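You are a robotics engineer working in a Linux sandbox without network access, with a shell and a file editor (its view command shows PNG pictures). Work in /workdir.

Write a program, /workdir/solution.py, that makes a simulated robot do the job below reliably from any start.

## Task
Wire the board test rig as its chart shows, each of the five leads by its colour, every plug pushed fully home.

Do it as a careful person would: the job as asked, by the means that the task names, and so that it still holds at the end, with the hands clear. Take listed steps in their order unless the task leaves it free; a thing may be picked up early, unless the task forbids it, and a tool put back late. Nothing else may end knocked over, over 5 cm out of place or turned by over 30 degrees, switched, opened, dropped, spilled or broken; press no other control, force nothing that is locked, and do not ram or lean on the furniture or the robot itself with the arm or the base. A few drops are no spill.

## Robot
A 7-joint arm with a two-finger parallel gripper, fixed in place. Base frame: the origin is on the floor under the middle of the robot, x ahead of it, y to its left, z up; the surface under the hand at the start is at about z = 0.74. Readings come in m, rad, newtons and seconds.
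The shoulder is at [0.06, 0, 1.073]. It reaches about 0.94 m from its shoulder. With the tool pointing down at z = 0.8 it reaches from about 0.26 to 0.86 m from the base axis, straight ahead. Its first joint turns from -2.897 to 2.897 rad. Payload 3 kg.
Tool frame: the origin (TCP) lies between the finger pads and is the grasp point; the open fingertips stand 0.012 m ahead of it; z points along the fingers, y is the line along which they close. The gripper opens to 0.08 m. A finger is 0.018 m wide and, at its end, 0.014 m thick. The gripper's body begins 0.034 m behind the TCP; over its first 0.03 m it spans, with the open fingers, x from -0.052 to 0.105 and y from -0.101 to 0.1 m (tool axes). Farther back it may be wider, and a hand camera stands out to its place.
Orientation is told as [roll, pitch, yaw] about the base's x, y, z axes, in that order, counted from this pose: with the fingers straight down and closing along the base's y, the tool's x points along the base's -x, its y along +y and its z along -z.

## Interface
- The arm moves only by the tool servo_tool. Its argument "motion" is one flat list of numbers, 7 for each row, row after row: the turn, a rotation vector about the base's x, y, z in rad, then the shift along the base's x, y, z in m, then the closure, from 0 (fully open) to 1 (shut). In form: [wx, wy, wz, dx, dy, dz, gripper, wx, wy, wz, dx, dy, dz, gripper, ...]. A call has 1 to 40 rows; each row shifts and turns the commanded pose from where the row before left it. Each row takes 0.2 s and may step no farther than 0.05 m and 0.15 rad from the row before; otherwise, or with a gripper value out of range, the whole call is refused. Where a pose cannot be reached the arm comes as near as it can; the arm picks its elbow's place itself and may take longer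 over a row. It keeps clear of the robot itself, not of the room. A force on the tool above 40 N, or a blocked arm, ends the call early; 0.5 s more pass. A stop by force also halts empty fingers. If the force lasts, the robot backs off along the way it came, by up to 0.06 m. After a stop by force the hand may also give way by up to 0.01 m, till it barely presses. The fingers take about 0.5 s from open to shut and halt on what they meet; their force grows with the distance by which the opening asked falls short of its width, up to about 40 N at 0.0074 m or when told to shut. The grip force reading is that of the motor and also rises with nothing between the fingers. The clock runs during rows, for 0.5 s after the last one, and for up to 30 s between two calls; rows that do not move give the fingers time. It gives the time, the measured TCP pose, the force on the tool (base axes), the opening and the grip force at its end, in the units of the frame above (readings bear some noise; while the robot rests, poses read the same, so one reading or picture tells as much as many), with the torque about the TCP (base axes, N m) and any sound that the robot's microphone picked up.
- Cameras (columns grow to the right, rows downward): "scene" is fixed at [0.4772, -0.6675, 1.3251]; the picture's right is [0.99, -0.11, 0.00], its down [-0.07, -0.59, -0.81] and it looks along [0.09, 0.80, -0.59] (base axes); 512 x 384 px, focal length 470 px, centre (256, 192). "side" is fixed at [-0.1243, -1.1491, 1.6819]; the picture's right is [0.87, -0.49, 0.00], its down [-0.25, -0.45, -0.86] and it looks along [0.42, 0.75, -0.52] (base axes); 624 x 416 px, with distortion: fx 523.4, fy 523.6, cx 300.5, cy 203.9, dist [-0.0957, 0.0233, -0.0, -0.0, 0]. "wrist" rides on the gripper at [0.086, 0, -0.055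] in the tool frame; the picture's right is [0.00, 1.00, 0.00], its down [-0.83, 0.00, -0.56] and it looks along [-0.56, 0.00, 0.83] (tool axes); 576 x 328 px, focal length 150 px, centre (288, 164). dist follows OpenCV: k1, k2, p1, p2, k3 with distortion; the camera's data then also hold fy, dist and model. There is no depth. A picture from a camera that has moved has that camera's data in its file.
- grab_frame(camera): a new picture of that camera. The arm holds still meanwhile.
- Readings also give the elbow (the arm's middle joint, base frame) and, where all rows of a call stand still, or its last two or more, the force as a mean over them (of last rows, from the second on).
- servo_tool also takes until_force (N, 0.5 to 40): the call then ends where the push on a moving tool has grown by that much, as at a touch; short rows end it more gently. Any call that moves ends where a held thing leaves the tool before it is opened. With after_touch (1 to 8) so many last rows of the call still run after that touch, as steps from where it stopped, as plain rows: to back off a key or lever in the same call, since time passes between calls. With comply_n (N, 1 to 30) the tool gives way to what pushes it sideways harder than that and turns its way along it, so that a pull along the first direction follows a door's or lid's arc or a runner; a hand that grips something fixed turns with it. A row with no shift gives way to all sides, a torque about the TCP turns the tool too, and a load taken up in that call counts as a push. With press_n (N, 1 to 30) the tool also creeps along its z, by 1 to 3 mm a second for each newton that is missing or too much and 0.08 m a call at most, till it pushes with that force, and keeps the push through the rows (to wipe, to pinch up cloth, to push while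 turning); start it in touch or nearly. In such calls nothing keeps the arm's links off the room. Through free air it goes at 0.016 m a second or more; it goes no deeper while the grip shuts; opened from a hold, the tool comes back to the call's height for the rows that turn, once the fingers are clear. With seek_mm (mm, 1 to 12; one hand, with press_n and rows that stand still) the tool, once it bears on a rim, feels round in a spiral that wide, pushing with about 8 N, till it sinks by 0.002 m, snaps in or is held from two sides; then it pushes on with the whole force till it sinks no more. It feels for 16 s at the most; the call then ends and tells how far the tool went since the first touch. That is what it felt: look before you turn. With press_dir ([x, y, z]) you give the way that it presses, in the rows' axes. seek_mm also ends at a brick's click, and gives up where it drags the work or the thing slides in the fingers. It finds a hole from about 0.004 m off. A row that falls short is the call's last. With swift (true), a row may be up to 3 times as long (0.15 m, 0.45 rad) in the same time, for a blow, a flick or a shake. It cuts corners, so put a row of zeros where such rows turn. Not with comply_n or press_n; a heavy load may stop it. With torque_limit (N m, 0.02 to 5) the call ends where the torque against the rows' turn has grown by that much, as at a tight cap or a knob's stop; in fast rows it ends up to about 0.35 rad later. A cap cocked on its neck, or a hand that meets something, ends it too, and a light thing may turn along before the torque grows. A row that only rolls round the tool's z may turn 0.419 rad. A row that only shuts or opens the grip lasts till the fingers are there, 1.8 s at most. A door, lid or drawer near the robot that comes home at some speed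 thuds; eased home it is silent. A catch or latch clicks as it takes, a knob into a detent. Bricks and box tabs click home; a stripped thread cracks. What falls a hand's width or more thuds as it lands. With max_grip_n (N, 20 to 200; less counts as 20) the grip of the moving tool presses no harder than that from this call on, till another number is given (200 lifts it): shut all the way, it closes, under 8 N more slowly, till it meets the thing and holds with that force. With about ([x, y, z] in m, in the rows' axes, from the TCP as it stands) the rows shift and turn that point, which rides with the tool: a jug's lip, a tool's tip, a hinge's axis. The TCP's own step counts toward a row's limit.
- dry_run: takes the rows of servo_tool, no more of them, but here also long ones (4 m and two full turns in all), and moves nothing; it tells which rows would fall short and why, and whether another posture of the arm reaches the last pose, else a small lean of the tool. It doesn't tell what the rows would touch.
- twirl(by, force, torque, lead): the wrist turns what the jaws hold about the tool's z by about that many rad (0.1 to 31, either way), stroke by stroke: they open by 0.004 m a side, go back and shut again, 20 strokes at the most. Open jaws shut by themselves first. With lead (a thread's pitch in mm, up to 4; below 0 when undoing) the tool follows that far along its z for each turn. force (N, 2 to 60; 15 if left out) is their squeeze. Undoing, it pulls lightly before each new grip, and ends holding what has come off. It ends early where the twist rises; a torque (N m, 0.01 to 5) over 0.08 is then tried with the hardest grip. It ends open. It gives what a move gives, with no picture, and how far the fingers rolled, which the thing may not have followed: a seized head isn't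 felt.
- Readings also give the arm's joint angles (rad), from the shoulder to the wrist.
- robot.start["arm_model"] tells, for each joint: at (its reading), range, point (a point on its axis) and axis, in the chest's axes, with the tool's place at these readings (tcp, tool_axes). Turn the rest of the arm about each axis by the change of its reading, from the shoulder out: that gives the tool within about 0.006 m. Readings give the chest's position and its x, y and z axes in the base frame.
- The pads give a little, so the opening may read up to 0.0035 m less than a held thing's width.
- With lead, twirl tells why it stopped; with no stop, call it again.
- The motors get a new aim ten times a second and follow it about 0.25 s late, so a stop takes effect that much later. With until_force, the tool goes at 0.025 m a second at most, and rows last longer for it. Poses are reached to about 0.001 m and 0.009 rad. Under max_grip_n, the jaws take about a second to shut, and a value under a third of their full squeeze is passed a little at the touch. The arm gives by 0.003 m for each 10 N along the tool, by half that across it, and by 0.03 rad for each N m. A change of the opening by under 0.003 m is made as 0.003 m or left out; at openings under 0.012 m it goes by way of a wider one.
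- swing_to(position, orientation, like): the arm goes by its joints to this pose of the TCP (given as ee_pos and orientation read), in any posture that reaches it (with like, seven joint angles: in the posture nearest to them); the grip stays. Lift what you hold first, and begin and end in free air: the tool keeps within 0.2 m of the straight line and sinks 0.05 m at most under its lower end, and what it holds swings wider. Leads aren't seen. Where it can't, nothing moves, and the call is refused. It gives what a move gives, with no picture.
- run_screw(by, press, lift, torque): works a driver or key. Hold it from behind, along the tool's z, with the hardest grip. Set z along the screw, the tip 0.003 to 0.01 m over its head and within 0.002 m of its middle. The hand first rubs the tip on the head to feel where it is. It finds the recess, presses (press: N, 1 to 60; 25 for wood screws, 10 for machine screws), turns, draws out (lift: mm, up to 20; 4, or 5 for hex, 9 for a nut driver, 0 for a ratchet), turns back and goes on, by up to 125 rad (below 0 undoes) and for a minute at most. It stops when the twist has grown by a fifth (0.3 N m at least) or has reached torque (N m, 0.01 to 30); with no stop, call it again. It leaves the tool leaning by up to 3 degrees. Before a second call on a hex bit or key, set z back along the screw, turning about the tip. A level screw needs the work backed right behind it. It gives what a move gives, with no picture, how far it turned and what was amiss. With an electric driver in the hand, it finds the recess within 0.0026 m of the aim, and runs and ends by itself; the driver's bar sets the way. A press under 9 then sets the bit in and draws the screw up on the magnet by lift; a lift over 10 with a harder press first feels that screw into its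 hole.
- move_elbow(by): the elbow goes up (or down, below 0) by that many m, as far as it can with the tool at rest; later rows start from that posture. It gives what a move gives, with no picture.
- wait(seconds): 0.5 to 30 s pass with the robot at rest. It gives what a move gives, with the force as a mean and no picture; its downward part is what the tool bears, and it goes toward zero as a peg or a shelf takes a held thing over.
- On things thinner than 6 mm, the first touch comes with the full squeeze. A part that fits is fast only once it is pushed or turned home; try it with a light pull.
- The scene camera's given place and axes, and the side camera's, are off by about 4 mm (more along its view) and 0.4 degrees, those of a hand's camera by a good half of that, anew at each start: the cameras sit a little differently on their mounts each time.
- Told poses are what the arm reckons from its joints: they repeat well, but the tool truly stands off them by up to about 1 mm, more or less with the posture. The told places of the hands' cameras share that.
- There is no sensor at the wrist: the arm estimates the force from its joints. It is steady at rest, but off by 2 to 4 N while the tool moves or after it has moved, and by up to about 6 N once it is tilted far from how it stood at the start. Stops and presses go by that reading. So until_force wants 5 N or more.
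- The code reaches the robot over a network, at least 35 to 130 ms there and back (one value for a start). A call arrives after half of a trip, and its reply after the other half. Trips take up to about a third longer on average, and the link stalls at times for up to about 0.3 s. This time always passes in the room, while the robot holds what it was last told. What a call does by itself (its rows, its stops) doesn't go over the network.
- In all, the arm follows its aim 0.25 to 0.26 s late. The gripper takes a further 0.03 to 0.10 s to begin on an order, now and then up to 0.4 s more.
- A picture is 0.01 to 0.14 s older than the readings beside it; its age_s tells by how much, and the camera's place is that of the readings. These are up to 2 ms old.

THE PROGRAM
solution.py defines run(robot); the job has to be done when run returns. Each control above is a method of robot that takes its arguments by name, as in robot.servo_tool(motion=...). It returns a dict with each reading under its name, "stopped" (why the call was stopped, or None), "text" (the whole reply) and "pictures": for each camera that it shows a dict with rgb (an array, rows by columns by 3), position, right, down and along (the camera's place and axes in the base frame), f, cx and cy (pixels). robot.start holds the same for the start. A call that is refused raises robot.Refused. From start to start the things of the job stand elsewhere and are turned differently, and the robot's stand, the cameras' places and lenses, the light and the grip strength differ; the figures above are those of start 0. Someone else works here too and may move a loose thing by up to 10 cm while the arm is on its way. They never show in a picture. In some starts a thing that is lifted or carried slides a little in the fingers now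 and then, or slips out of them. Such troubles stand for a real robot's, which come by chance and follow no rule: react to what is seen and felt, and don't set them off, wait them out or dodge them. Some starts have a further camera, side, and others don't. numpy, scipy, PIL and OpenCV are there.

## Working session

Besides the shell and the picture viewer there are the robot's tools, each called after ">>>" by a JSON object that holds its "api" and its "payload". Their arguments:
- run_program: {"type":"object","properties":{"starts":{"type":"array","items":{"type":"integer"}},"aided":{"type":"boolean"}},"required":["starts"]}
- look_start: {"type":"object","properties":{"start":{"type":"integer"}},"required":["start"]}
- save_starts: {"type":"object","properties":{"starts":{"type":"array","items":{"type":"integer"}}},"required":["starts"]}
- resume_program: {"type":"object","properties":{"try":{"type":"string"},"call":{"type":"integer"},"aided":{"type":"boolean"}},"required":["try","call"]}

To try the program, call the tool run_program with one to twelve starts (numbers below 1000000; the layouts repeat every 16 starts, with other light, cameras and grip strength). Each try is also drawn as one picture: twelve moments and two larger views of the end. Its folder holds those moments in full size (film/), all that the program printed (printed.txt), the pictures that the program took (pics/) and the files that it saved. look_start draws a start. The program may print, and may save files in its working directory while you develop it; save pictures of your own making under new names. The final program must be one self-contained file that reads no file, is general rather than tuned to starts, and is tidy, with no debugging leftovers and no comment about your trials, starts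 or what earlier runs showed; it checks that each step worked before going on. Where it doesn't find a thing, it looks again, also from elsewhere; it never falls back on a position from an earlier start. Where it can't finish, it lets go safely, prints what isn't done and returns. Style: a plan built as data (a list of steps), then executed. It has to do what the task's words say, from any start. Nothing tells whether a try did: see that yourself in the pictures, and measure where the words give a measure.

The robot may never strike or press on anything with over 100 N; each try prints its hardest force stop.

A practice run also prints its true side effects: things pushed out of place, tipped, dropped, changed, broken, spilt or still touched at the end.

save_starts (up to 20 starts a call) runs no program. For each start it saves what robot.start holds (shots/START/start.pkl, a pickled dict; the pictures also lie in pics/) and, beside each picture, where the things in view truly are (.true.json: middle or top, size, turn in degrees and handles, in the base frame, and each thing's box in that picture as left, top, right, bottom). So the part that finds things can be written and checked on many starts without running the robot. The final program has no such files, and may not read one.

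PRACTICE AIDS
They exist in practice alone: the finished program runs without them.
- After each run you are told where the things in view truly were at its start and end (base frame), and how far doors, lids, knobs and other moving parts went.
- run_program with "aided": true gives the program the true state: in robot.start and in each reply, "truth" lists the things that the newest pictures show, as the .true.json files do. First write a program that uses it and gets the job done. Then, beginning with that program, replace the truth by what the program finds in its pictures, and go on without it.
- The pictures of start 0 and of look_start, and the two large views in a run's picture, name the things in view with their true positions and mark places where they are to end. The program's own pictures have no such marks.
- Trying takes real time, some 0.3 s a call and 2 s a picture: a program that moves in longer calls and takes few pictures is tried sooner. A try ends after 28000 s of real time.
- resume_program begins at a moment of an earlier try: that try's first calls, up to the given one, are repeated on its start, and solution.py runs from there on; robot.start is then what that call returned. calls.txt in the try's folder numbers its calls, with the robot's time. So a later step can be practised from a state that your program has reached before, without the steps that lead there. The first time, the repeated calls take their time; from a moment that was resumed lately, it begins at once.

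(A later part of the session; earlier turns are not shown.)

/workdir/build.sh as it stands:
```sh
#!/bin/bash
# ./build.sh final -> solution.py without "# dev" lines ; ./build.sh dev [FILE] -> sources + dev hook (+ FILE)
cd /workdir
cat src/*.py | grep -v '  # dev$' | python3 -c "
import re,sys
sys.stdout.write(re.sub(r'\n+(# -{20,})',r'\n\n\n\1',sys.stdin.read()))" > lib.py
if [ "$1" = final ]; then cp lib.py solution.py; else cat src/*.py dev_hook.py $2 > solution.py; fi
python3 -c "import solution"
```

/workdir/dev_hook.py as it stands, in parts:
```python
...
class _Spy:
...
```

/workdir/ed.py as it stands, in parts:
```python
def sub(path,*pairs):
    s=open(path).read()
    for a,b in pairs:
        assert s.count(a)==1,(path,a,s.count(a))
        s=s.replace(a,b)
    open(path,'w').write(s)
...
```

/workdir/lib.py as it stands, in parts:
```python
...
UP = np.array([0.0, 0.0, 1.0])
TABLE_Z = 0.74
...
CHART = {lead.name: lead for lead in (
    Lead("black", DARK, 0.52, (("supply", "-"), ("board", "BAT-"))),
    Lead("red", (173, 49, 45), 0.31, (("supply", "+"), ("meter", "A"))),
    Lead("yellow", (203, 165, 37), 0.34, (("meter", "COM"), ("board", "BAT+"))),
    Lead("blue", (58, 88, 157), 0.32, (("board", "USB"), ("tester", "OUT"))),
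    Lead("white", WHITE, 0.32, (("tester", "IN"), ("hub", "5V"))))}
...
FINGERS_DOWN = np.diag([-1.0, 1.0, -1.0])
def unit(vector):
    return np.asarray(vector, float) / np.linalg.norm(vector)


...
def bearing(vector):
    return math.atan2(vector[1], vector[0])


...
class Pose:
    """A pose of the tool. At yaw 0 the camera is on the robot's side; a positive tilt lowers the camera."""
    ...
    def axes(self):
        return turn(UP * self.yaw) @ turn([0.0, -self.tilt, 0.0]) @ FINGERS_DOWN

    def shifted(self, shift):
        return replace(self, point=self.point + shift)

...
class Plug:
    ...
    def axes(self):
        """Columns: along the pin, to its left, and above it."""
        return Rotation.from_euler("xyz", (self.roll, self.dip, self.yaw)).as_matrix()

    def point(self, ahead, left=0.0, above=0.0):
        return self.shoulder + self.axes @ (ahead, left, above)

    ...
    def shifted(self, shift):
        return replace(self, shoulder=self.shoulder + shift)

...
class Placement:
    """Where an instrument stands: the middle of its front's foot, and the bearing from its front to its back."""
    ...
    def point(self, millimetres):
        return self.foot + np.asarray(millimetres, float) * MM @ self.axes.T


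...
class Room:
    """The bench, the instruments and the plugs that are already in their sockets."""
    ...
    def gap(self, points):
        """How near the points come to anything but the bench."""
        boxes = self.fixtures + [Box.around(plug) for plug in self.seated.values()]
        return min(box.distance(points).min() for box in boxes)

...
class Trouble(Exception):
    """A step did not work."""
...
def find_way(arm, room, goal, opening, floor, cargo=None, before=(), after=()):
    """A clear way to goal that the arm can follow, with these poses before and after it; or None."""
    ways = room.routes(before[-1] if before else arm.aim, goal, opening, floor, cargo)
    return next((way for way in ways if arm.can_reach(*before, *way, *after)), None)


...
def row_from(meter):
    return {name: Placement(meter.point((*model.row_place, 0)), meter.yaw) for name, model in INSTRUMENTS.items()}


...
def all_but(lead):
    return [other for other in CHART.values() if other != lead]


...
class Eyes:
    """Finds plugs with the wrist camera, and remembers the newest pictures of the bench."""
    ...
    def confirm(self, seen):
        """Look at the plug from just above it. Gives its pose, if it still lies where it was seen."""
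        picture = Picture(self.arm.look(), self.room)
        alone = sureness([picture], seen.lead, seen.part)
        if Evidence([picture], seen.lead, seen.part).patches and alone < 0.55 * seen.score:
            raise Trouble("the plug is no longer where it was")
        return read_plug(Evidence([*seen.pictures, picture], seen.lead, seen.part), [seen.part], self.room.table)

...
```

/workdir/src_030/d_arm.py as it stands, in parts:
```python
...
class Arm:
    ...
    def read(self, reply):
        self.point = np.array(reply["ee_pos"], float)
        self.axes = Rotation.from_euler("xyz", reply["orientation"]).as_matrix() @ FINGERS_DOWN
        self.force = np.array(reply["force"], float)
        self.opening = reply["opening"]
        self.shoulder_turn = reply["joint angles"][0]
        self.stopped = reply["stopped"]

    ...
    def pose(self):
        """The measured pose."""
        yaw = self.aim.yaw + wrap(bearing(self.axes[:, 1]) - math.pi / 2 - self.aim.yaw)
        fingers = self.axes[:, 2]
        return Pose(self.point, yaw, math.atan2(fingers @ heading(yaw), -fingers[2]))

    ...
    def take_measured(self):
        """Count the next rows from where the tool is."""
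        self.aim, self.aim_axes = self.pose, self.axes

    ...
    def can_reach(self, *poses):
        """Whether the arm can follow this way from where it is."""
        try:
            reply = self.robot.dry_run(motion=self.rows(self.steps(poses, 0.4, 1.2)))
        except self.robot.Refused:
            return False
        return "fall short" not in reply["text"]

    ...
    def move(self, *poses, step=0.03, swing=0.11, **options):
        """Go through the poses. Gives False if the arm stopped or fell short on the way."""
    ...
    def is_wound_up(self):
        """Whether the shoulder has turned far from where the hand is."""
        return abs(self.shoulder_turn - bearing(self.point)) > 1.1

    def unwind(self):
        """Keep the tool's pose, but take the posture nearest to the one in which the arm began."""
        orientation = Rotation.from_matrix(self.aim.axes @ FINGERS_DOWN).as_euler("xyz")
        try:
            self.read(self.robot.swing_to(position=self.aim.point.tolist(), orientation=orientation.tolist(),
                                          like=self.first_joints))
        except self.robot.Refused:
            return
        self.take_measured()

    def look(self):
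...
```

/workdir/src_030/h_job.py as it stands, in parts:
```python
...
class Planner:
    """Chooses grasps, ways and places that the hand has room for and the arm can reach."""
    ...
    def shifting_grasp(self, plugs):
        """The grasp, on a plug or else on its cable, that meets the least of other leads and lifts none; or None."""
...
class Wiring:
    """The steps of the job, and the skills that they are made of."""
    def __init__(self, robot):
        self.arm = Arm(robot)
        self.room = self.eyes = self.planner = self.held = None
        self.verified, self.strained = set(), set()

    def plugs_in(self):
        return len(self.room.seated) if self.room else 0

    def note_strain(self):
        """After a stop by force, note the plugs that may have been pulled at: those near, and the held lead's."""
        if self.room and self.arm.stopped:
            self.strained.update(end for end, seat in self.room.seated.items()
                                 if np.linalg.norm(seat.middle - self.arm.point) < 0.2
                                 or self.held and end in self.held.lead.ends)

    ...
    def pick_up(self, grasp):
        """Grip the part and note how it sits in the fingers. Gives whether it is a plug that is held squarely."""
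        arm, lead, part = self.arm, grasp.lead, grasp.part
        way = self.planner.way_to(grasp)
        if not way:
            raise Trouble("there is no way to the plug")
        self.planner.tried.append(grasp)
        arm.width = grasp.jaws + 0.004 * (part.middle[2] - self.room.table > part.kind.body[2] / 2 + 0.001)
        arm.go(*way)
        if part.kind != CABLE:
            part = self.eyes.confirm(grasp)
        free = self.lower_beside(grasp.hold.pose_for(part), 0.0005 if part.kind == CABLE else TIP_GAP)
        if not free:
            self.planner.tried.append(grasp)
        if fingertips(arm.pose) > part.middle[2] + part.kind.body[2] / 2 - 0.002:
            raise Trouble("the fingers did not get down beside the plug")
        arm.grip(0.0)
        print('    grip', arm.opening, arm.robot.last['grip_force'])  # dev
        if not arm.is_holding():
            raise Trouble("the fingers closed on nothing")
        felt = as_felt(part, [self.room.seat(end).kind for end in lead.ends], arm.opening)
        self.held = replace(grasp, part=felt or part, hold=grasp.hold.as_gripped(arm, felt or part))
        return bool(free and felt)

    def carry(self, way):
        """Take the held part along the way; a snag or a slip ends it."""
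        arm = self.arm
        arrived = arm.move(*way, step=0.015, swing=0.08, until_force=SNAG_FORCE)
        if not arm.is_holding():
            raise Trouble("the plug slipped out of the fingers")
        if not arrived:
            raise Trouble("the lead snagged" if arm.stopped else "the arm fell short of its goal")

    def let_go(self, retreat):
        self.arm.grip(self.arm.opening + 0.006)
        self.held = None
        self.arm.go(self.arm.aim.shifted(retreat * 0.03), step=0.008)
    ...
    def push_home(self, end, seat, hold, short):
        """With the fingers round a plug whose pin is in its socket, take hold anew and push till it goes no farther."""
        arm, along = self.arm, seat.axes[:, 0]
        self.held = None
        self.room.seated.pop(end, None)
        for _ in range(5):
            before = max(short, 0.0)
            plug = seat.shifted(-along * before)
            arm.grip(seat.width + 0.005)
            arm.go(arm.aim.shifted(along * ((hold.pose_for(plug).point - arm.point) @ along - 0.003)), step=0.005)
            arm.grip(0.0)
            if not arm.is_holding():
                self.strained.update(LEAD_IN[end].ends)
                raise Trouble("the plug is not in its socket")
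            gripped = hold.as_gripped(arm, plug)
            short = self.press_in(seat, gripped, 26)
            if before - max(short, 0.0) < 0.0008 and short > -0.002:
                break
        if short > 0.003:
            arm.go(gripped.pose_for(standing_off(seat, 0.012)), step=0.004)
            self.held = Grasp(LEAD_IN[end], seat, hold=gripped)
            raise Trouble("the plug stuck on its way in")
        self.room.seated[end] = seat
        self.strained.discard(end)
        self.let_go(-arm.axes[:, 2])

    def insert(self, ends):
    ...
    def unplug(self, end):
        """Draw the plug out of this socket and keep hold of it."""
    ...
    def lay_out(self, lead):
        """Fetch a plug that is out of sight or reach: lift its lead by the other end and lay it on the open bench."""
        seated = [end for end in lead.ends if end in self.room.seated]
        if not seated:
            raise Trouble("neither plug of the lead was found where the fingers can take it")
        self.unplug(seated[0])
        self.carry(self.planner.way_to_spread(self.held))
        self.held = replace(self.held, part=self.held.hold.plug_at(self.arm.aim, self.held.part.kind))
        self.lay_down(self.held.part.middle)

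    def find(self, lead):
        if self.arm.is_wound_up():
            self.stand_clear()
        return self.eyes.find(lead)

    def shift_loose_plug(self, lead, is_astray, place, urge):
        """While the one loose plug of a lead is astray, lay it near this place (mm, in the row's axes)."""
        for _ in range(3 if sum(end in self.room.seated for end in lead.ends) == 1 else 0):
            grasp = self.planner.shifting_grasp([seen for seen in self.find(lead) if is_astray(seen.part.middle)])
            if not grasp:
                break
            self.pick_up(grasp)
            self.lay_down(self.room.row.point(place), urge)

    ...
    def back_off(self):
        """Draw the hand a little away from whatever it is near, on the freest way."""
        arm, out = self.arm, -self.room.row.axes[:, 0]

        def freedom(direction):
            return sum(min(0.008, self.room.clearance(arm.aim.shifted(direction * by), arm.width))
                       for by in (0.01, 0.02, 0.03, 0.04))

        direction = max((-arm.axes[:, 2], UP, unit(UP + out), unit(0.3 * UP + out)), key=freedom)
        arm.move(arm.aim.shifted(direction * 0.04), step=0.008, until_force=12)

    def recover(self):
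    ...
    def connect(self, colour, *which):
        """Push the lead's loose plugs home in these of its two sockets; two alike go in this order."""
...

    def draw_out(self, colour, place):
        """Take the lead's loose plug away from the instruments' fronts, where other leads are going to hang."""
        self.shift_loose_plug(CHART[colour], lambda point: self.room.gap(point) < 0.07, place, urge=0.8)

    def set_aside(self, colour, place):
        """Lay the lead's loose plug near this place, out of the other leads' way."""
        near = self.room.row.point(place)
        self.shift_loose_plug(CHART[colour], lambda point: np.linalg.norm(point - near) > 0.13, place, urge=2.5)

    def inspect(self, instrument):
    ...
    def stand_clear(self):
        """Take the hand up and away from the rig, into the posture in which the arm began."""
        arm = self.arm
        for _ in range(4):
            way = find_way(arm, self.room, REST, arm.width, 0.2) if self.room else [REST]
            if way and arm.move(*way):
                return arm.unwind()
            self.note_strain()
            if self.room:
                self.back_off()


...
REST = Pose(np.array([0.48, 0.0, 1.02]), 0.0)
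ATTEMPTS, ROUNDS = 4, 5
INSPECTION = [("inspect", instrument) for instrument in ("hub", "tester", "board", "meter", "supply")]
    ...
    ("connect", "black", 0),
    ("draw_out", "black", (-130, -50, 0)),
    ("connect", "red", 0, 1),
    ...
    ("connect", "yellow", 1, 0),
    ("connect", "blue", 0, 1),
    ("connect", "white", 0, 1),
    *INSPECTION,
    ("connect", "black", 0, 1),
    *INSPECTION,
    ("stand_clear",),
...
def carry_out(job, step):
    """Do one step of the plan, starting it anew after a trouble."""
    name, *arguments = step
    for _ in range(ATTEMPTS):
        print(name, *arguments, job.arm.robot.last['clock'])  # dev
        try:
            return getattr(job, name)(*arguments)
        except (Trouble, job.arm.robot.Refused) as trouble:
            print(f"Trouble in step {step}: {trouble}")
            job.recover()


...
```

```bash
cd /workdir && cut -c1-800 runs/033_start108/printed.txt | head -20; python3 - <<'E'
import glob,pickle,numpy as np
# joint statistics over the pictures of the dev runs
for r in sorted(glob.glob('runs/02[5-8]*'))+['runs/031_start106']:
    Q=np.array([pickle.load(open(f,'rb'))['q'] for f in sorted(glob.glob(r+'/v*.pkl'))])
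    if len(Q): print(r[5:],len(Q),'q1',Q[:,0].min().round(2),Q[:,0].max().round(2),'q3',Q[:,2].min().round(2),Q[:,2].max().round(2),'q5',Q[:,4].min().round(2),Q[:,4].max().round(2),'q6',Q[:,5].min().round(2),Q[:,5].max().round(2),'q7',Q[:,6].min().round(2),Q[:,6].max().round(2))
E
```

```text
{'ee_pos': [0.4501, -0.1089, 0.8559], 'orientation': [0.0, 0.054, 2.521], 'joint angles': [0.07, 0.408, -0.408, 2.157, -2.876, -0.569, 0.096], 'elbow': [0.2571, -0.0191, 1.3329], 'opening': 0.0257, 'force': [-0.4, -0.6, 0.7]}
pose Pose(point=array([ 0.4501, -0.1089,  0.8559]), yaw=2.521, tilt=-0.054) 144.44266015248053 -3.093972093706445
144 1 would fall short: row 1 (row 1: joint 5, 6 at its end (1 is at the shoulder); short by 0.16 m and 0.0 rad; another posture of the arm reaches the last pose)
144 2 would fall short: row 1, 2, 3, 4 (row 1: joint 5, 6 at its end (1 is at the shoulder); short by 0.16 m and 0.0 rad; another posture of the arm reaches the last pose)
-216 1 would fall short: row 1 (row 1: joint 5, 6 at its end (1 is at the shoulder); short by 0.16 m and 0.0 rad; another posture of the arm reaches the last pose)
-216 2 would fall short: row 1, 2, 3, 4, 5 (row 1: joint 5, 6 at its end (1 is at the shoulder); short by 0.16 m and 0.0 rad; another posture of the arm reaches the last pose)
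504 1 would fall short: row 1 (row 1: joint 5, 6 at its end (1 is at the shoulder); short by 0.16 m and 0.0 rad; another posture of the arm reaches the last pose)
504 2 would fall short: row 1, 2, 3, 4, 5, 6, 7, 8, 9 (row 1: joint 5, 6 at its end (1 is at the shoulder); short by 0.16 m and 0.0 rad; another posture of the arm reaches the last pose)

.                                                                                                                                                                                                                                                                                                                                                                                                                                                                                                                                                                                                                                                                                                                                                                                                                               
025_start64 190 q1 -2.72 1.46 q3 -1.02 2.42 q5 -2.23 2.35 q6 -0.57 1.67 q7 -2.75 1.73
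025_start73 410 q1 -2.6 2.75 q3 -2.27 2.46 q5 -2.78 2.26 q6 -0.57 1.78 q7 -2.37 1.93
025_start74 155 q1 -0.7 1.24 q3 0.09 1.31 q5 -2.23 0.68 q6 -0.04 1.77 q7 -1.53 2.07
025_start79 272 q1 -2.85 0.5 q3 -0.4 2.68 q5 -2.85 2.38 q6 -0.56 1.88 q7 -2.89 1.8
026_start73 14 q1 -1.09 0.4 q3 -0.39 1.23 q5 -1.68 -0.03 q6 0.07 1.36 q7 -0.74 1.89
027_start66 185 q1 -0.5 1.38 q3 -0.53 0.94 q5 -2.25 0.44 q6 -0.37 1.76 q7 -2.06 1.35
027_start68 162 q1 -0.22 1.62 q3 -0.7 0.77 q5 -2.24 0.94 q6 -0.48 1.52 q7 -1.84 1.45
027_start70 242 q1 -0.24 1.89 q3 -0.87 1.24 q5 -2.37 1.33 q6 -0.5 1.77 q7 -2.2 1.43
027_start75 314 q1 -0.01 1.5 q3 -0.6 0.89 q5 -2.14 1.23 q6 -0.3 1.82 q7 -1.94 1.71
027_start89 226 q1 -0.96 2.83 q3 -2.51 1.09 q5 -2.3 1.76 q6 -0.56 1.81 q7 -2.96 1.9
028_start77 184 q1 -0.15 1.5 q3 -0.5 0.82 q5 -2.05 0.53 q6 -0.33 1.71 q7 -1.65 1.72
028_start78 213 q1 -1.16 1.71 q3 -0.65 2.34 q5 -2.27 0.71 q6 -0.41 1.72 q7 -2.13 1.89
028_start86 186 q1 -0.69 1.55 q3 -0.83 1.07 q5 -2.34 1.06 q6 -0.5 1.72 q7 -2.22 1.55
028_start90 189 q1 -0.31 1.88 q3 -0.92 1.06 q5 -2.17 0.8 q6 -0.57 1.64 q7 -2.16 1.97
028_start91 184 q1 0.0 1.39 q3 -0.48 0.79 q5 -2.1 1.05 q6 -0.31 1.85 q7 -1.45 1.31
031_start106 178 q1 -0.43 2.18 q3 -1.19 1.19 q5 -2.23 1.51 q6 -0.48 1.76 q7 -2.54 2.09
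```

```bash
cd /workdir && python3 - <<'E'
from ed import sub
sub('src/d_arm.py',
('''        self.shoulder_turn = reply["joint angles"][0]
''','''        self.joints = reply["joint angles"]
'''),
('''        """Whether the shoulder has turned far from where the hand is."""
        return abs(self.shoulder_turn - bearing(self.point)) > 1.1

    def unwind(self):
        """Keep the tool's pose, but take the posture nearest to the one in which the arm began."""
        orientation = Rotation.from_matrix(self.aim.axes @ FINGERS_DOWN).as_euler("xyz")
        try:
            self.read(self.robot.swing_to(position=self.aim.point.tolist(), orientation=orientation.tolist(),
                                          like=self.first_joints))
        except self.robot.Refused:
            return
        self.take_measured()
''','''        """Whether the shoulder has turned far from where the hand is, or the forearm nearly to its end."""
        return abs(self.joints[0] - bearing(self.point)) > 1.1 or abs(self.joints[4]) > 2.4

    def swing_to(self, pose):
        """Go by the joints to this pose, in the posture nearest to the first. Gives whether the arm got there."""
        orientation = Rotation.from_matrix(pose.axes @ FINGERS_DOWN).as_euler("xyz")
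        try:
            self.read(self.robot.swing_to(position=pose.point.tolist(), orientation=orientation.tolist(),
                                          like=self.first_joints))
        except self.robot.Refused:
            return False
        self.aim = pose
        self.take_measured()
        return not self.stopped
'''))
sub('src/h_job.py',
('''        direction = max((-arm.axes[:, 2], UP, unit(UP + out), unit(0.3 * UP + out)), key=freedom)
        arm.move(arm.aim.shifted(direction * 0.04), step=0.008, until_force=12)
''','''        directions = sorted((-arm.axes[:, 2], UP, unit(UP + out), unit(0.3 * UP + out)), key=freedom, reverse=True)
        goals = [Pose(arm.aim.point + direction * 0.04, arm.aim.yaw + swing, arm.aim.tilt + lean)
                 for direction in directions for swing, lean in ((0, 0), (0, 0.2), (0, -0.2), (0.3, 0), (-0.3, 0))]
        arm.move(next((goal for goal in goals if arm.can_reach(goal)), goals[0]), step=0.008, until_force=12)
'''),
('''        arm = self.arm
        for _ in range(4):
            way = find_way(arm, self.room, REST, arm.width, 0.2) if self.room else [REST]
            if way and arm.move(*way):
                return arm.unwind()
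            self.note_strain()
            if self.room:
                self.back_off()
''','''        arm = self.arm
        for free_air in (0.3, 0.25, 0.22, 0.2, 0.18, 0.16, 0.13, 0.1):
            way = find_way(arm, self.room, REST, arm.width, 0.2) if self.room else [REST]
            arrived = way and arm.move(*way)
            if (arrived or not way and arm.point[2] > TABLE_Z + free_air) and arm.swing_to(REST) or arrived:
                return
            self.note_strain()
            if self.room:
                self.back_off()
'''))
E
cat > exp.py <<'E'
def make_job(robot):
    robot=_Spy(robot); job=robot.w=Wiring(robot)
    job.room=Room(row_from(Placement(np.array([0.666,0.1903,0.74]),0.0)))
    job.eyes=Eyes(job.arm,job.room); job.planner=Planner(job.arm,job.room,job.eyes)
    return job
def run(robot):
    job=make_job(robot); arm=job.arm; arm.width=arm.opening
    bo=job.back_off
    def b():
        bo(); print('back',arm.point,round(math.degrees(arm.aim.yaw)),round(math.degrees(arm.aim.tilt)),arm.joints)
    job.back_off=b
    job.stand_clear()
    print(arm.aim,arm.joints,arm.stopped)
    print('\n.'+' '*2500+'.')
E
./build.sh dev exp.py
```

```text
(no output)
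```

>>> {"api": "resume_program", "payload": {"try": "030_start108", "call": 2012}}

```text
start 108: the program ran to its end; ended at 2498 s after 23 calls; force stops 0; side effects: none; picture: runs/034_start108/film.png
truly, at the start (base frame, m): red test lead middle [0.409, 0.25, 0.743]; red banana plug middle [0.386, 0.152, 0.746], turned 179.0 degrees; red banana plug middle [0.428, 0.151, 0.746], turned 179.0 degrees; yellow test lead middle [0.387, -0.031, 0.743]; yellow banana plug middle [0.385, 0.074, 0.746], turned -10.0 degrees; yellow banana plug middle [0.426, 0.067, 0.746], turned -10.0 degrees; black test lead middle [0.619, 0.289, 0.742]; black banana plug middle [0.557, 0.161, 0.746], turned 145.0 degrees; black banana plug middle [0.591, 0.137, 0.746], turned 145.0 degrees; white usb lead middle [0.599, -0.107, 0.742]; white wide usb plug middle [0.588, -0.01, 0.744], turned -6.0 degrees; white small usb plug middle [0.63, -0.015, 0.744], turned -6.0 degrees; blue usb lead middle [0.643, -0.294, 0.742]; blue wide usb plug middle [0.611, -0.197, 0.744], turned 6.0 degrees; blue small usb plug middle [0.653, -0.193, 0.744], turned 6.0 degrees
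truly, at the end (base frame, m): red test lead middle [0.624, 0.251, 0.791]; red banana plug middle [0.683, 0.22, 0.787], turned 91.0 degrees; red banana plug middle [0.684, 0.302, 0.766], turned -90.0 degrees; yellow test lead middle [0.733, 0.136, 0.841]; yellow banana plug middle [0.683, 0.19, 0.787], turned -134.0 degrees; yellow banana plug middle [0.691, 0.078, 0.779], turned 90.0 degrees; black test lead middle [0.562, 0.406, 0.752]; black banana plug middle [0.681, 0.378, 0.765], turned -90.0 degrees; black banana plug middle [0.672, 0.329, 0.753], turned 172.0 degrees; white usb lead middle [0.554, -0.217, 0.765]; white wide usb plug middle [0.673, -0.235, 0.754], turned -90.0 degrees; white small usb plug middle [0.465, -0.119, 0.752], turned -121.0 degrees; blue usb lead middle [0.575, -0.1, 0.744]; blue wide usb plug middle [0.601, -0.145, 0.745], turned -124.0 degrees; blue small usb plug middle [0.662, -0.012, 0.753], turned -90.0 degrees
                                                                                                                                                                                                                                                                                                                                                                                                                                                                                                                                                                                                                                                                                                                                                                                                                                                                                                                                                                                                                                                                                                                                                                                                                                                                                                                                                                                                                                                                                       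                                                                                                                                                                                                                                                                                                                                                                                                                                                                                                                                                                                                                                                                                                                                                                                                                                                                                                                                                                                                                                                                                                           .
```

```bash
cd /workdir && cut -c1-300 runs/034_start108/printed.txt | head -8; cat runs/034_start108/calls.txt | tail -24 | tr '\n' ';'
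```

```text
back [ 0.4483 -0.1076  0.8964] 144 -15 [0.541, 0.258, -0.853, 2.304, -2.875, -0.44, 0.119]
back [ 0.4399 -0.1021  0.9353] 144 -15 [0.939, 0.222, -1.257, 2.316, -2.876, -0.529, 0.122]
back [ 0.4323 -0.0972  0.9744] 144 -26 [1.723, 0.342, -2.042, 2.457, -2.761, -0.433, 0.03]
Pose(point=array([ 0.4801, -0.0007,  1.0201]), yaw=0.0, tilt=-0.0019999999999999996) [1.262, -0.846, -1.159, 2.492, -0.819, 1.216, 0.63] None

.                                                                                                                                                                                                                                                                                                           
2012 2485.3 s servo_tool;2013 2485.4 s dry_run;2014 2485.5 s dry_run;2015 2485.6 s dry_run;2016 2485.7 s dry_run;2017 2485.8 s dry_run;2018 2485.9 s dry_run;2019 2488.1 s servo_tool;2020 2488.2 s dry_run;2021 2488.4 s dry_run;2022 2488.5 s dry_run;2023 2488.6 s dry_run;2024 2490.8 s servo_tool;2025 2490.9 s dry_run;2026 2491.0 s dry_run;2027 2491.2 s dry_run;2028 2491.3 s dry_run;2029 2491.4 s dry_run;2030 2491.4 s dry_run;2031 2493.6 s servo_tool;2032 2493.8 s dry_run;2033 2493.8 s dry_run;2034 2494.0 s dry_run;2035 2498.4 s swing_to;
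```

```bash
cd /workdir && python3 - <<'E'
from ed import sub
sub('src/h_job.py',
('''        """Take the hand up and away from the rig, into the posture in which the arm began."""
''','''        """Take the hand up and away from the rig, into the posture in which the arm began.

        Where the joints allow no straight way, the hand works itself up into free air and swings from there.
        """
'''),
('''            arrived = way and arm.move(*way)
            if (arrived or not way and arm.point[2] > TABLE_Z + free_air) and arm.swing_to(REST) or arrived:
                return
''','''            if way and arm.move(*way):
                arm.swing_to(REST)
                return
            if not way and arm.point[2] > TABLE_Z + free_air and arm.swing_to(REST):
                return
'''),
('''        self.verified, self.strained = set(), set()
''','''        self.verified, self.strained = set(), set()
        self.fruitless_picks = 0
'''),
('''            part = self.eyes.confirm(grasp)
''','''            part = self.eyes.confirm(grasp)
        self.fruitless_picks += 1
'''),
('''        self.room.seated[end] = seat
        self.strained.discard(end)
''','''        self.room.seated[end] = seat
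        self.strained.discard(end)
        self.fruitless_picks = 0
'''),
('''        """Fetch a plug that is out of sight or reach: lift its lead by the other end and lay it on the open bench."""
        seated = [end for end in lead.ends if end in self.room.seated]
        if not seated:
            raise Trouble("neither plug of the lead was found where the fingers can take it")
        self.unplug(seated[0])
''','''        """Free a plug that is hidden, hemmed in or twisted: lift its lead by the other end and lay it out anew."""
        seated = self.seated_ends(lead)
        if not seated:
            raise Trouble("neither plug of the lead was found where the fingers can take it")
        self.fruitless_picks = 0
        self.unplug(seated[0])
'''),
('''    def note_strain(self):
''','''    def seated_ends(self, lead):
        return [end for end in lead.ends if end in self.room.seated]

    def note_strain(self):
'''),
('''    def shift_loose_plug(self, lead, is_astray, place, urge):
        """While the one loose plug of a lead is astray, lay it near this place (mm, in the row's axes)."""
        for _ in range(3 if sum(end in self.room.seated for end in lead.ends) == 1 else 0):
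            grasp = self.planner.shifting_grasp([seen for seen in self.find(lead) if is_astray(seen.part.middle)])
            if not grasp:
                break
''','''    def shift_loose_plugs(self, lead, is_astray, place, urge):
        """While a loose plug of the lead is astray, lay it near this place (mm, in the row's axes)."""
        while len(self.seated_ends(lead)) < 2 and self.fruitless_picks < 4:
            grasp = self.planner.shifting_grasp([seen for seen in self.find(lead) if is_astray(seen.part.middle)])
            if not grasp:
                break
'''),
('''            if not grasp:
                self.lay_out(lead)
''','''            if not grasp or self.fruitless_picks > 6 and self.seated_ends(lead):
                self.lay_out(lead)
'''),
('''    def draw_out(self, colour, place):
        """Take the lead's loose plug away from the instruments' fronts, where other leads are going to hang."""
        self.shift_loose_plug(CHART[colour], lambda point: self.room.gap(point) < 0.07, place, urge=0.8)
''','''    def connect_last(self, colour):
        """Finish the lead that is strung across other sockets, once all the other plugs are in."""
        if all(len(self.seated_ends(other)) == 2 for other in all_but(CHART[colour])):
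            self.connect(colour, 0, 1)

    def draw_out(self, colour, gap, place):
        """Take the lead's loose plugs a gap (m) away from the instruments, where other leads are going to hang."""
        self.shift_loose_plugs(CHART[colour], lambda point: self.room.gap(point) < gap, place, urge=0.8)
'''),
('''        self.shift_loose_plug(CHART[colour], lambda point: np.linalg.norm(point - near) > 0.13, place, urge=2.5)
''','''        self.shift_loose_plugs(CHART[colour], lambda point: np.linalg.norm(point - near) > 0.13, place, urge=2.5)
'''),
('''ATTEMPTS, ROUNDS = 4, 5''','''ATTEMPTS, ROUNDS = 4, 6'''),
('''    ("draw_out", "black", (-130, -50, 0)),''','''    ("draw_out", "black", 0.07, (-130, -50, 0)),'''),
('''    ("connect", "blue", 0, 1),
''','''    ("draw_out", "white", 0.11, (-190, -340, 0)),
    ("connect", "blue", 0, 1),
'''),
('''    ("connect", "black", 0, 1),
''','''    ("connect_last", "black"),
'''),
('''    name, *arguments = step
''','''    name, *arguments = step
    job.fruitless_picks = 0
'''))
E
./build.sh dev && grep -n "fruitless" src/h_job.py
```

```text
249:        self.fruitless_picks = 0
292:        self.fruitless_picks += 1
384:        self.fruitless_picks = 0
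434:        self.fruitless_picks = 0
447:        while len(self.seated_ends(lead)) < 2 and self.fruitless_picks < 4:
511:            if not grasp or self.fruitless_picks > 6 and self.seated_ends(lead):
588:    job.fruitless_picks = 0
```

>>> {"api": "run_program", "payload": {"starts": [108,124,122,120,116], "aided": true}}

```text
start 108: the program ran to its end; ended at 2469 s after 2028 calls; force stops 0; side effects: none; picture: runs/035_start108/film.png
truly, at the start (base frame, m): red test lead middle [0.409, 0.25, 0.743]; red banana plug middle [0.386, 0.152, 0.746], turned 179.0 degrees; red banana plug middle [0.428, 0.151, 0.746], turned 179.0 degrees; yellow test lead middle [0.387, -0.031, 0.743]; yellow banana plug middle [0.385, 0.074, 0.746], turned -10.0 degrees; yellow banana plug middle [0.426, 0.067, 0.746], turned -10.0 degrees; black test lead middle [0.619, 0.289, 0.742]; black banana plug middle [0.557, 0.161, 0.746], turned 145.0 degrees; black banana plug middle [0.591, 0.137, 0.746], turned 145.0 degrees; white usb lead middle [0.599, -0.107, 0.742]; white wide usb plug middle [0.588, -0.01, 0.744], turned -6.0 degrees; white small usb plug middle [0.63, -0.015, 0.744], turned -6.0 degrees; blue usb lead middle [0.643, -0.294, 0.742]; blue wide usb plug middle [0.611, -0.197, 0.744], turned 6.0 degrees; blue small usb plug middle [0.653, -0.193, 0.744], turned 6.0 degrees
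truly, at the end (base frame, m): red test lead middle [0.63, 0.244, 0.777]; red banana plug middle [0.683, 0.219, 0.787], turned 90.0 degrees; red banana plug middle [0.684, 0.302, 0.766], turned -90.0 degrees; yellow test lead middle [0.735, 0.138, 0.835]; yellow banana plug middle [0.683, 0.19, 0.787], turned -136.0 degrees; yellow banana plug middle [0.691, 0.078, 0.779], turned 90.0 degrees; black test lead middle [0.637, 0.228, 0.772]; black banana plug middle [0.691, 0.04, 0.779], turned 91.0 degrees; black banana plug middle [0.684, 0.378, 0.766], turned 90.0 degrees; white usb lead middle [0.589, -0.205, 0.747]; white wide usb plug middle [0.673, -0.235, 0.754], turned -90.0 degrees; white small usb plug middle [0.672, -0.157, 0.753], turned -90.0 degrees; blue usb lead middle [0.587, -0.08, 0.746]; blue wide usb plug middle [0.672, -0.113, 0.752], turned -90.0 degrees; blue small usb plug middle [0.662, -0.012, 0.753], turned -89.0 degrees
                                                                                                                                                                                                                                                                                                                                                                                                                                                                                                                                                                                                                                                                                                                                                                                                                                                                                                                                                                                                                                                                                                                                                                                                                                                                                                                                                                                                                                                                                           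                                                                                                                                                                                                                                                                                                                                                                                                                                                                                                                                                                                                                                                                                                                                                                                                                                                                                                                                                                                                                                                                                                       .

start 124: the program ran to its end; ended at 2064 s after 1741 calls; force stops 0; side effects: none; picture: runs/035_start124/film.png
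truly, at the start (base frame, m): red test lead middle [0.409, 0.249, 0.743]; red banana plug middle [0.386, 0.152, 0.746], turned 179.0 degrees; red banana plug middle [0.428, 0.151, 0.746], turned 179.0 degrees; yellow test lead middle [0.387, -0.031, 0.743]; yellow banana plug middle [0.385, 0.074, 0.746], turned -10.0 degrees; yellow banana plug middle [0.426, 0.066, 0.746], turned -10.0 degrees; black test lead middle [0.619, 0.289, 0.742]; black banana plug middle [0.557, 0.161, 0.746], turned 145.0 degrees; black banana plug middle [0.591, 0.137, 0.746], turned 145.0 degrees; white usb lead middle [0.599, -0.107, 0.742]; white wide usb plug middle [0.588, -0.01, 0.744], turned -6.0 degrees; white small usb plug middle [0.63, -0.015, 0.744], turned -6.0 degrees; blue usb lead middle [0.643, -0.294, 0.742]; blue wide usb plug middle [0.611, -0.197, 0.744], turned 6.0 degrees; blue small usb plug middle [0.653, -0.193, 0.744], turned 6.0 degrees
truly, at the end (base frame, m): red test lead middle [0.624, 0.25, 0.79]; red banana plug middle [0.683, 0.219, 0.787], turned 90.0 degrees; red banana plug middle [0.684, 0.302, 0.766], turned -90.0 degrees; yellow test lead middle [0.732, 0.134, 0.84]; yellow banana plug middle [0.683, 0.19, 0.787], turned -136.0 degrees; yellow banana plug middle [0.691, 0.078, 0.779], turned 92.0 degrees; black test lead middle [0.643, 0.2, 0.781]; black banana plug middle [0.684, 0.378, 0.766], turned -90.0 degrees; black banana plug middle [0.691, 0.04, 0.779], turned 90.0 degrees; white usb lead middle [0.587, -0.2, 0.747]; white wide usb plug middle [0.673, -0.235, 0.754], turned -90.0 degrees; white small usb plug middle [0.672, -0.157, 0.753], turned -90.0 degrees; blue usb lead middle [0.581, -0.07, 0.747]; blue wide usb plug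 middle [0.673, -0.113, 0.753], turned -90.0 degrees; blue small usb plug middle [0.662, -0.012, 0.753], turned -90.0 degrees
                                                                                                                                                                                                                                                                                                                                                                                                                                                                                                                                                                                                                                                                                                                                                                                                                                                                                                                                                                                                                                                                                                                                                                                                                                                                                                                                                                                                                                                                                                                                                                                                                                                                                                                                                                                                                                                                                                                                                                                                                                                                                                                                                                                                                                                                                                                                                                  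                                                                                                                                                                                                                                .

start 122: the program ran to its end; ended at 1558 s after 1326 calls; force stops 0; side effects: none; picture: runs/035_start122/film.png
truly, at the start (base frame, m): red test lead middle [0.248, 0.453, 0.743]; red banana plug middle [0.317, 0.38, 0.746], turned -125.0 degrees; red banana plug middle [0.341, 0.415, 0.746], turned -125.0 degrees; yellow test lead middle [0.469, 0.328, 0.744]; yellow banana plug middle [0.412, 0.418, 0.746], turned 5.0 degrees; yellow banana plug middle [0.454, 0.422, 0.746], turned 5.0 degrees; black test lead middle [0.278, 0.632, 0.742]; black banana plug middle [0.386, 0.525, 0.746], turned -127.0 degrees; black banana plug middle [0.411, 0.558, 0.746], turned -127.0 degrees; white usb lead middle [0.568, 0.225, 0.742]; white wide usb plug middle [0.478, 0.262, 0.744], turned 55.0 degrees; white small usb plug middle [0.503, 0.296, 0.744], turned 55.0 degrees; blue usb lead middle [0.622, 0.324, 0.742]; blue wide usb plug middle [0.525, 0.355, 0.744], turned 61.0 degrees; blue small usb plug middle [0.546, 0.391, 0.744], turned 61.0 degrees
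truly, at the end (base frame, m): red test lead middle [0.341, 0.619, 0.773]; red banana plug middle [0.399, 0.638, 0.787], turned 136.0 degrees; red banana plug middle [0.341, 0.697, 0.766], turned -45.0 degrees; yellow test lead middle [0.44, 0.625, 0.815]; yellow banana plug middle [0.42, 0.617, 0.787], turned 91.0 degrees; yellow banana plug middle [0.504, 0.544, 0.779], turned 132.0 degrees; black test lead middle [0.373, 0.589, 0.78]; black banana plug middle [0.287, 0.751, 0.766], turned -45.0 degrees; black banana plug middle [0.531, 0.517, 0.779], turned 135.0 degrees; white usb lead middle [0.624, 0.275, 0.747]; white wide usb plug middle [0.713, 0.309, 0.754], turned -45.0 degrees; white small usb plug middle [0.657, 0.364, 0.753], turned -45.0 degrees; blue usb lead middle [0.538, 0.359, 0.747]; blue wide usb plug middle [0.626, 0.396, 0.753], turned -45.0 degrees; blue small usb plug middle [0.548, 0.46, 0.753], turned -45.0 degrees
                                                                                                                                                                                                                                                                                                                                                                                                                                                                                                                                                                                                                                                                                                                                                                                                                                                                                                                                                                                                                                                                                                                                                                                                                                                                                                                                                                                                                                                                                               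                                                                                                                                                                                                                                                                                                                                                                                                                                                                                                                                                                                                                                                                                                                                                                                                                                                                                                                                                                                                                                                                                                   .

start 120: the program ran to its end; ended at 1627 s after 1319 calls; force stops 1, the hardest at 40 N; side effects: none; picture: runs/035_start120/film.png
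truly, at the start (base frame, m): red test lead middle [0.577, 0.176, 0.743]; red banana plug middle [0.529, 0.088, 0.746], turned 163.0 degrees; red banana plug middle [0.569, 0.076, 0.746], turned 163.0 degrees; yellow test lead middle [0.475, -0.109, 0.743]; yellow banana plug middle [0.439, -0.01, 0.746], turned 8.0 degrees; yellow banana plug middle [0.481, -0.004, 0.746], turned 8.0 degrees; black test lead middle [0.623, 0.066, 0.742]; black banana plug middle [0.592, -0.083, 0.746], turned 176.0 degrees; black banana plug middle [0.634, -0.086, 0.746], turned 176.0 degrees; white usb lead middle [0.532, -0.429, 0.742]; white wide usb plug middle [0.523, -0.332, 0.744], turned -7.0 degrees; white small usb plug middle [0.565, -0.338, 0.744], turned -7.0 degrees; blue usb lead middle [0.606, -0.408, 0.742]; blue wide usb plug middle [0.614, -0.307, 0.744], turned -17.0 degrees; blue small usb plug middle [0.655, -0.319, 0.744], turned -17.0 degrees
truly, at the end (base frame, m): red test lead middle [0.649, 0.088, 0.786]; red banana plug middle [0.684, 0.152, 0.766], turned -90.0 degrees; red banana plug middle [0.683, 0.069, 0.787], turned 91.0 degrees; yellow test lead middle [0.732, -0.016, 0.839]; yellow banana plug middle [0.683, 0.04, 0.787], turned -135.0 degrees; yellow banana plug middle [0.691, -0.072, 0.779], turned 90.0 degrees; black test lead middle [0.649, 0.08, 0.781]; black banana plug middle [0.691, -0.11, 0.779], turned 90.0 degrees; black banana plug middle [0.684, 0.228, 0.766], turned -90.0 degrees; white usb lead middle [0.589, -0.355, 0.747]; white wide usb plug middle [0.673, -0.385, 0.754], turned -90.0 degrees; white small usb plug middle [0.672, -0.307, 0.753], turned -90.0 degrees; blue usb lead middle [0.58, -0.219, 0.746]; blue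 wide usb plug middle [0.673, -0.263, 0.753], turned -90.0 degrees; blue small usb plug middle [0.662, -0.162, 0.752], turned -89.0 degrees
                                                                                                                                                                                                                                                                                                                                                                                                                                                                                                                                                                                                                                                                                                                                                                                                                                                                                                                                                                                                                                                                                                                                                                                                                                                                                                                                                                                                                                                                                                                                                                                                                                                                                                                                                                                                                                                                                                                                                                                                                                                                                                                                                                                                                                                                                                                                                    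                                                                                                                                                                                                                                              .

start 116: the program ran to its end; ended at 1385 s after 1120 calls; force stops 0; side effects: none; picture: runs/035_start116/film.png
truly, at the start (base frame, m): red test lead middle [0.222, 0.414, 0.743]; red banana plug middle [0.311, 0.369, 0.746], turned -104.0 degrees; red banana plug middle [0.322, 0.41, 0.746], turned -104.0 degrees; yellow test lead middle [0.504, 0.329, 0.743]; yellow banana plug middle [0.442, 0.376, 0.746], turned 29.0 degrees; yellow banana plug middle [0.479, 0.397, 0.746], turned 29.0 degrees; black test lead middle [0.289, 0.549, 0.742]; black banana plug middle [0.39, 0.435, 0.746], turned -130.0 degrees; black banana plug middle [0.417, 0.467, 0.746], turned -130.0 degrees; white usb lead middle [0.691, 0.204, 0.742]; white wide usb plug middle [0.596, 0.221, 0.744], turned 67.0 degrees; white small usb plug middle [0.612, 0.26, 0.744], turned 67.0 degrees; blue usb lead middle [0.611, 0.227, 0.744]; blue wide usb plug middle [0.542, 0.299, 0.744], turned 31.0 degrees; blue small usb plug middle [0.579, 0.32, 0.744], turned 31.0 degrees
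truly, at the end (base frame, m): red test lead middle [0.379, 0.584, 0.777]; red banana plug middle [0.434, 0.603, 0.787], turned 135.0 degrees; red banana plug middle [0.376, 0.662, 0.766], turned -45.0 degrees; yellow test lead middle [0.479, 0.571, 0.83]; yellow banana plug middle [0.455, 0.582, 0.787], turned -180.0 degrees; yellow banana plug middle [0.539, 0.509, 0.779], turned 135.0 degrees; black test lead middle [0.42, 0.565, 0.779]; black banana plug middle [0.322, 0.715, 0.766], turned -45.0 degrees; black banana plug middle [0.567, 0.482, 0.779], turned 135.0 degrees; white usb lead middle [0.672, 0.234, 0.747]; white wide usb plug middle [0.748, 0.274, 0.754], turned -45.0 degrees; white small usb plug middle [0.693, 0.329, 0.753], turned -45.0 degrees; blue usb lead middle [0.578, 0.325, 0.747]; blue wide usb plug middle [0.662, 0.36, 0.753], turned -45.0 degrees; blue small usb plug middle [0.583, 0.424, 0.753], turned -45.0 degrees
                                                                                                                                                                                                                                                                                                                                                                                                                                                                                                                                                                                                                                                                                                                                                                                                                                                                                                                                                                                                                                                                                                                                                                                                                                                                                                                                                                                                                                                                                            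                                                                                                                                                                                                                                                                                                                                                                                                                                                                                                                                                                                                                                                                                                                                                                                                                                                                                                                                                                                                                                                                                                      .
```

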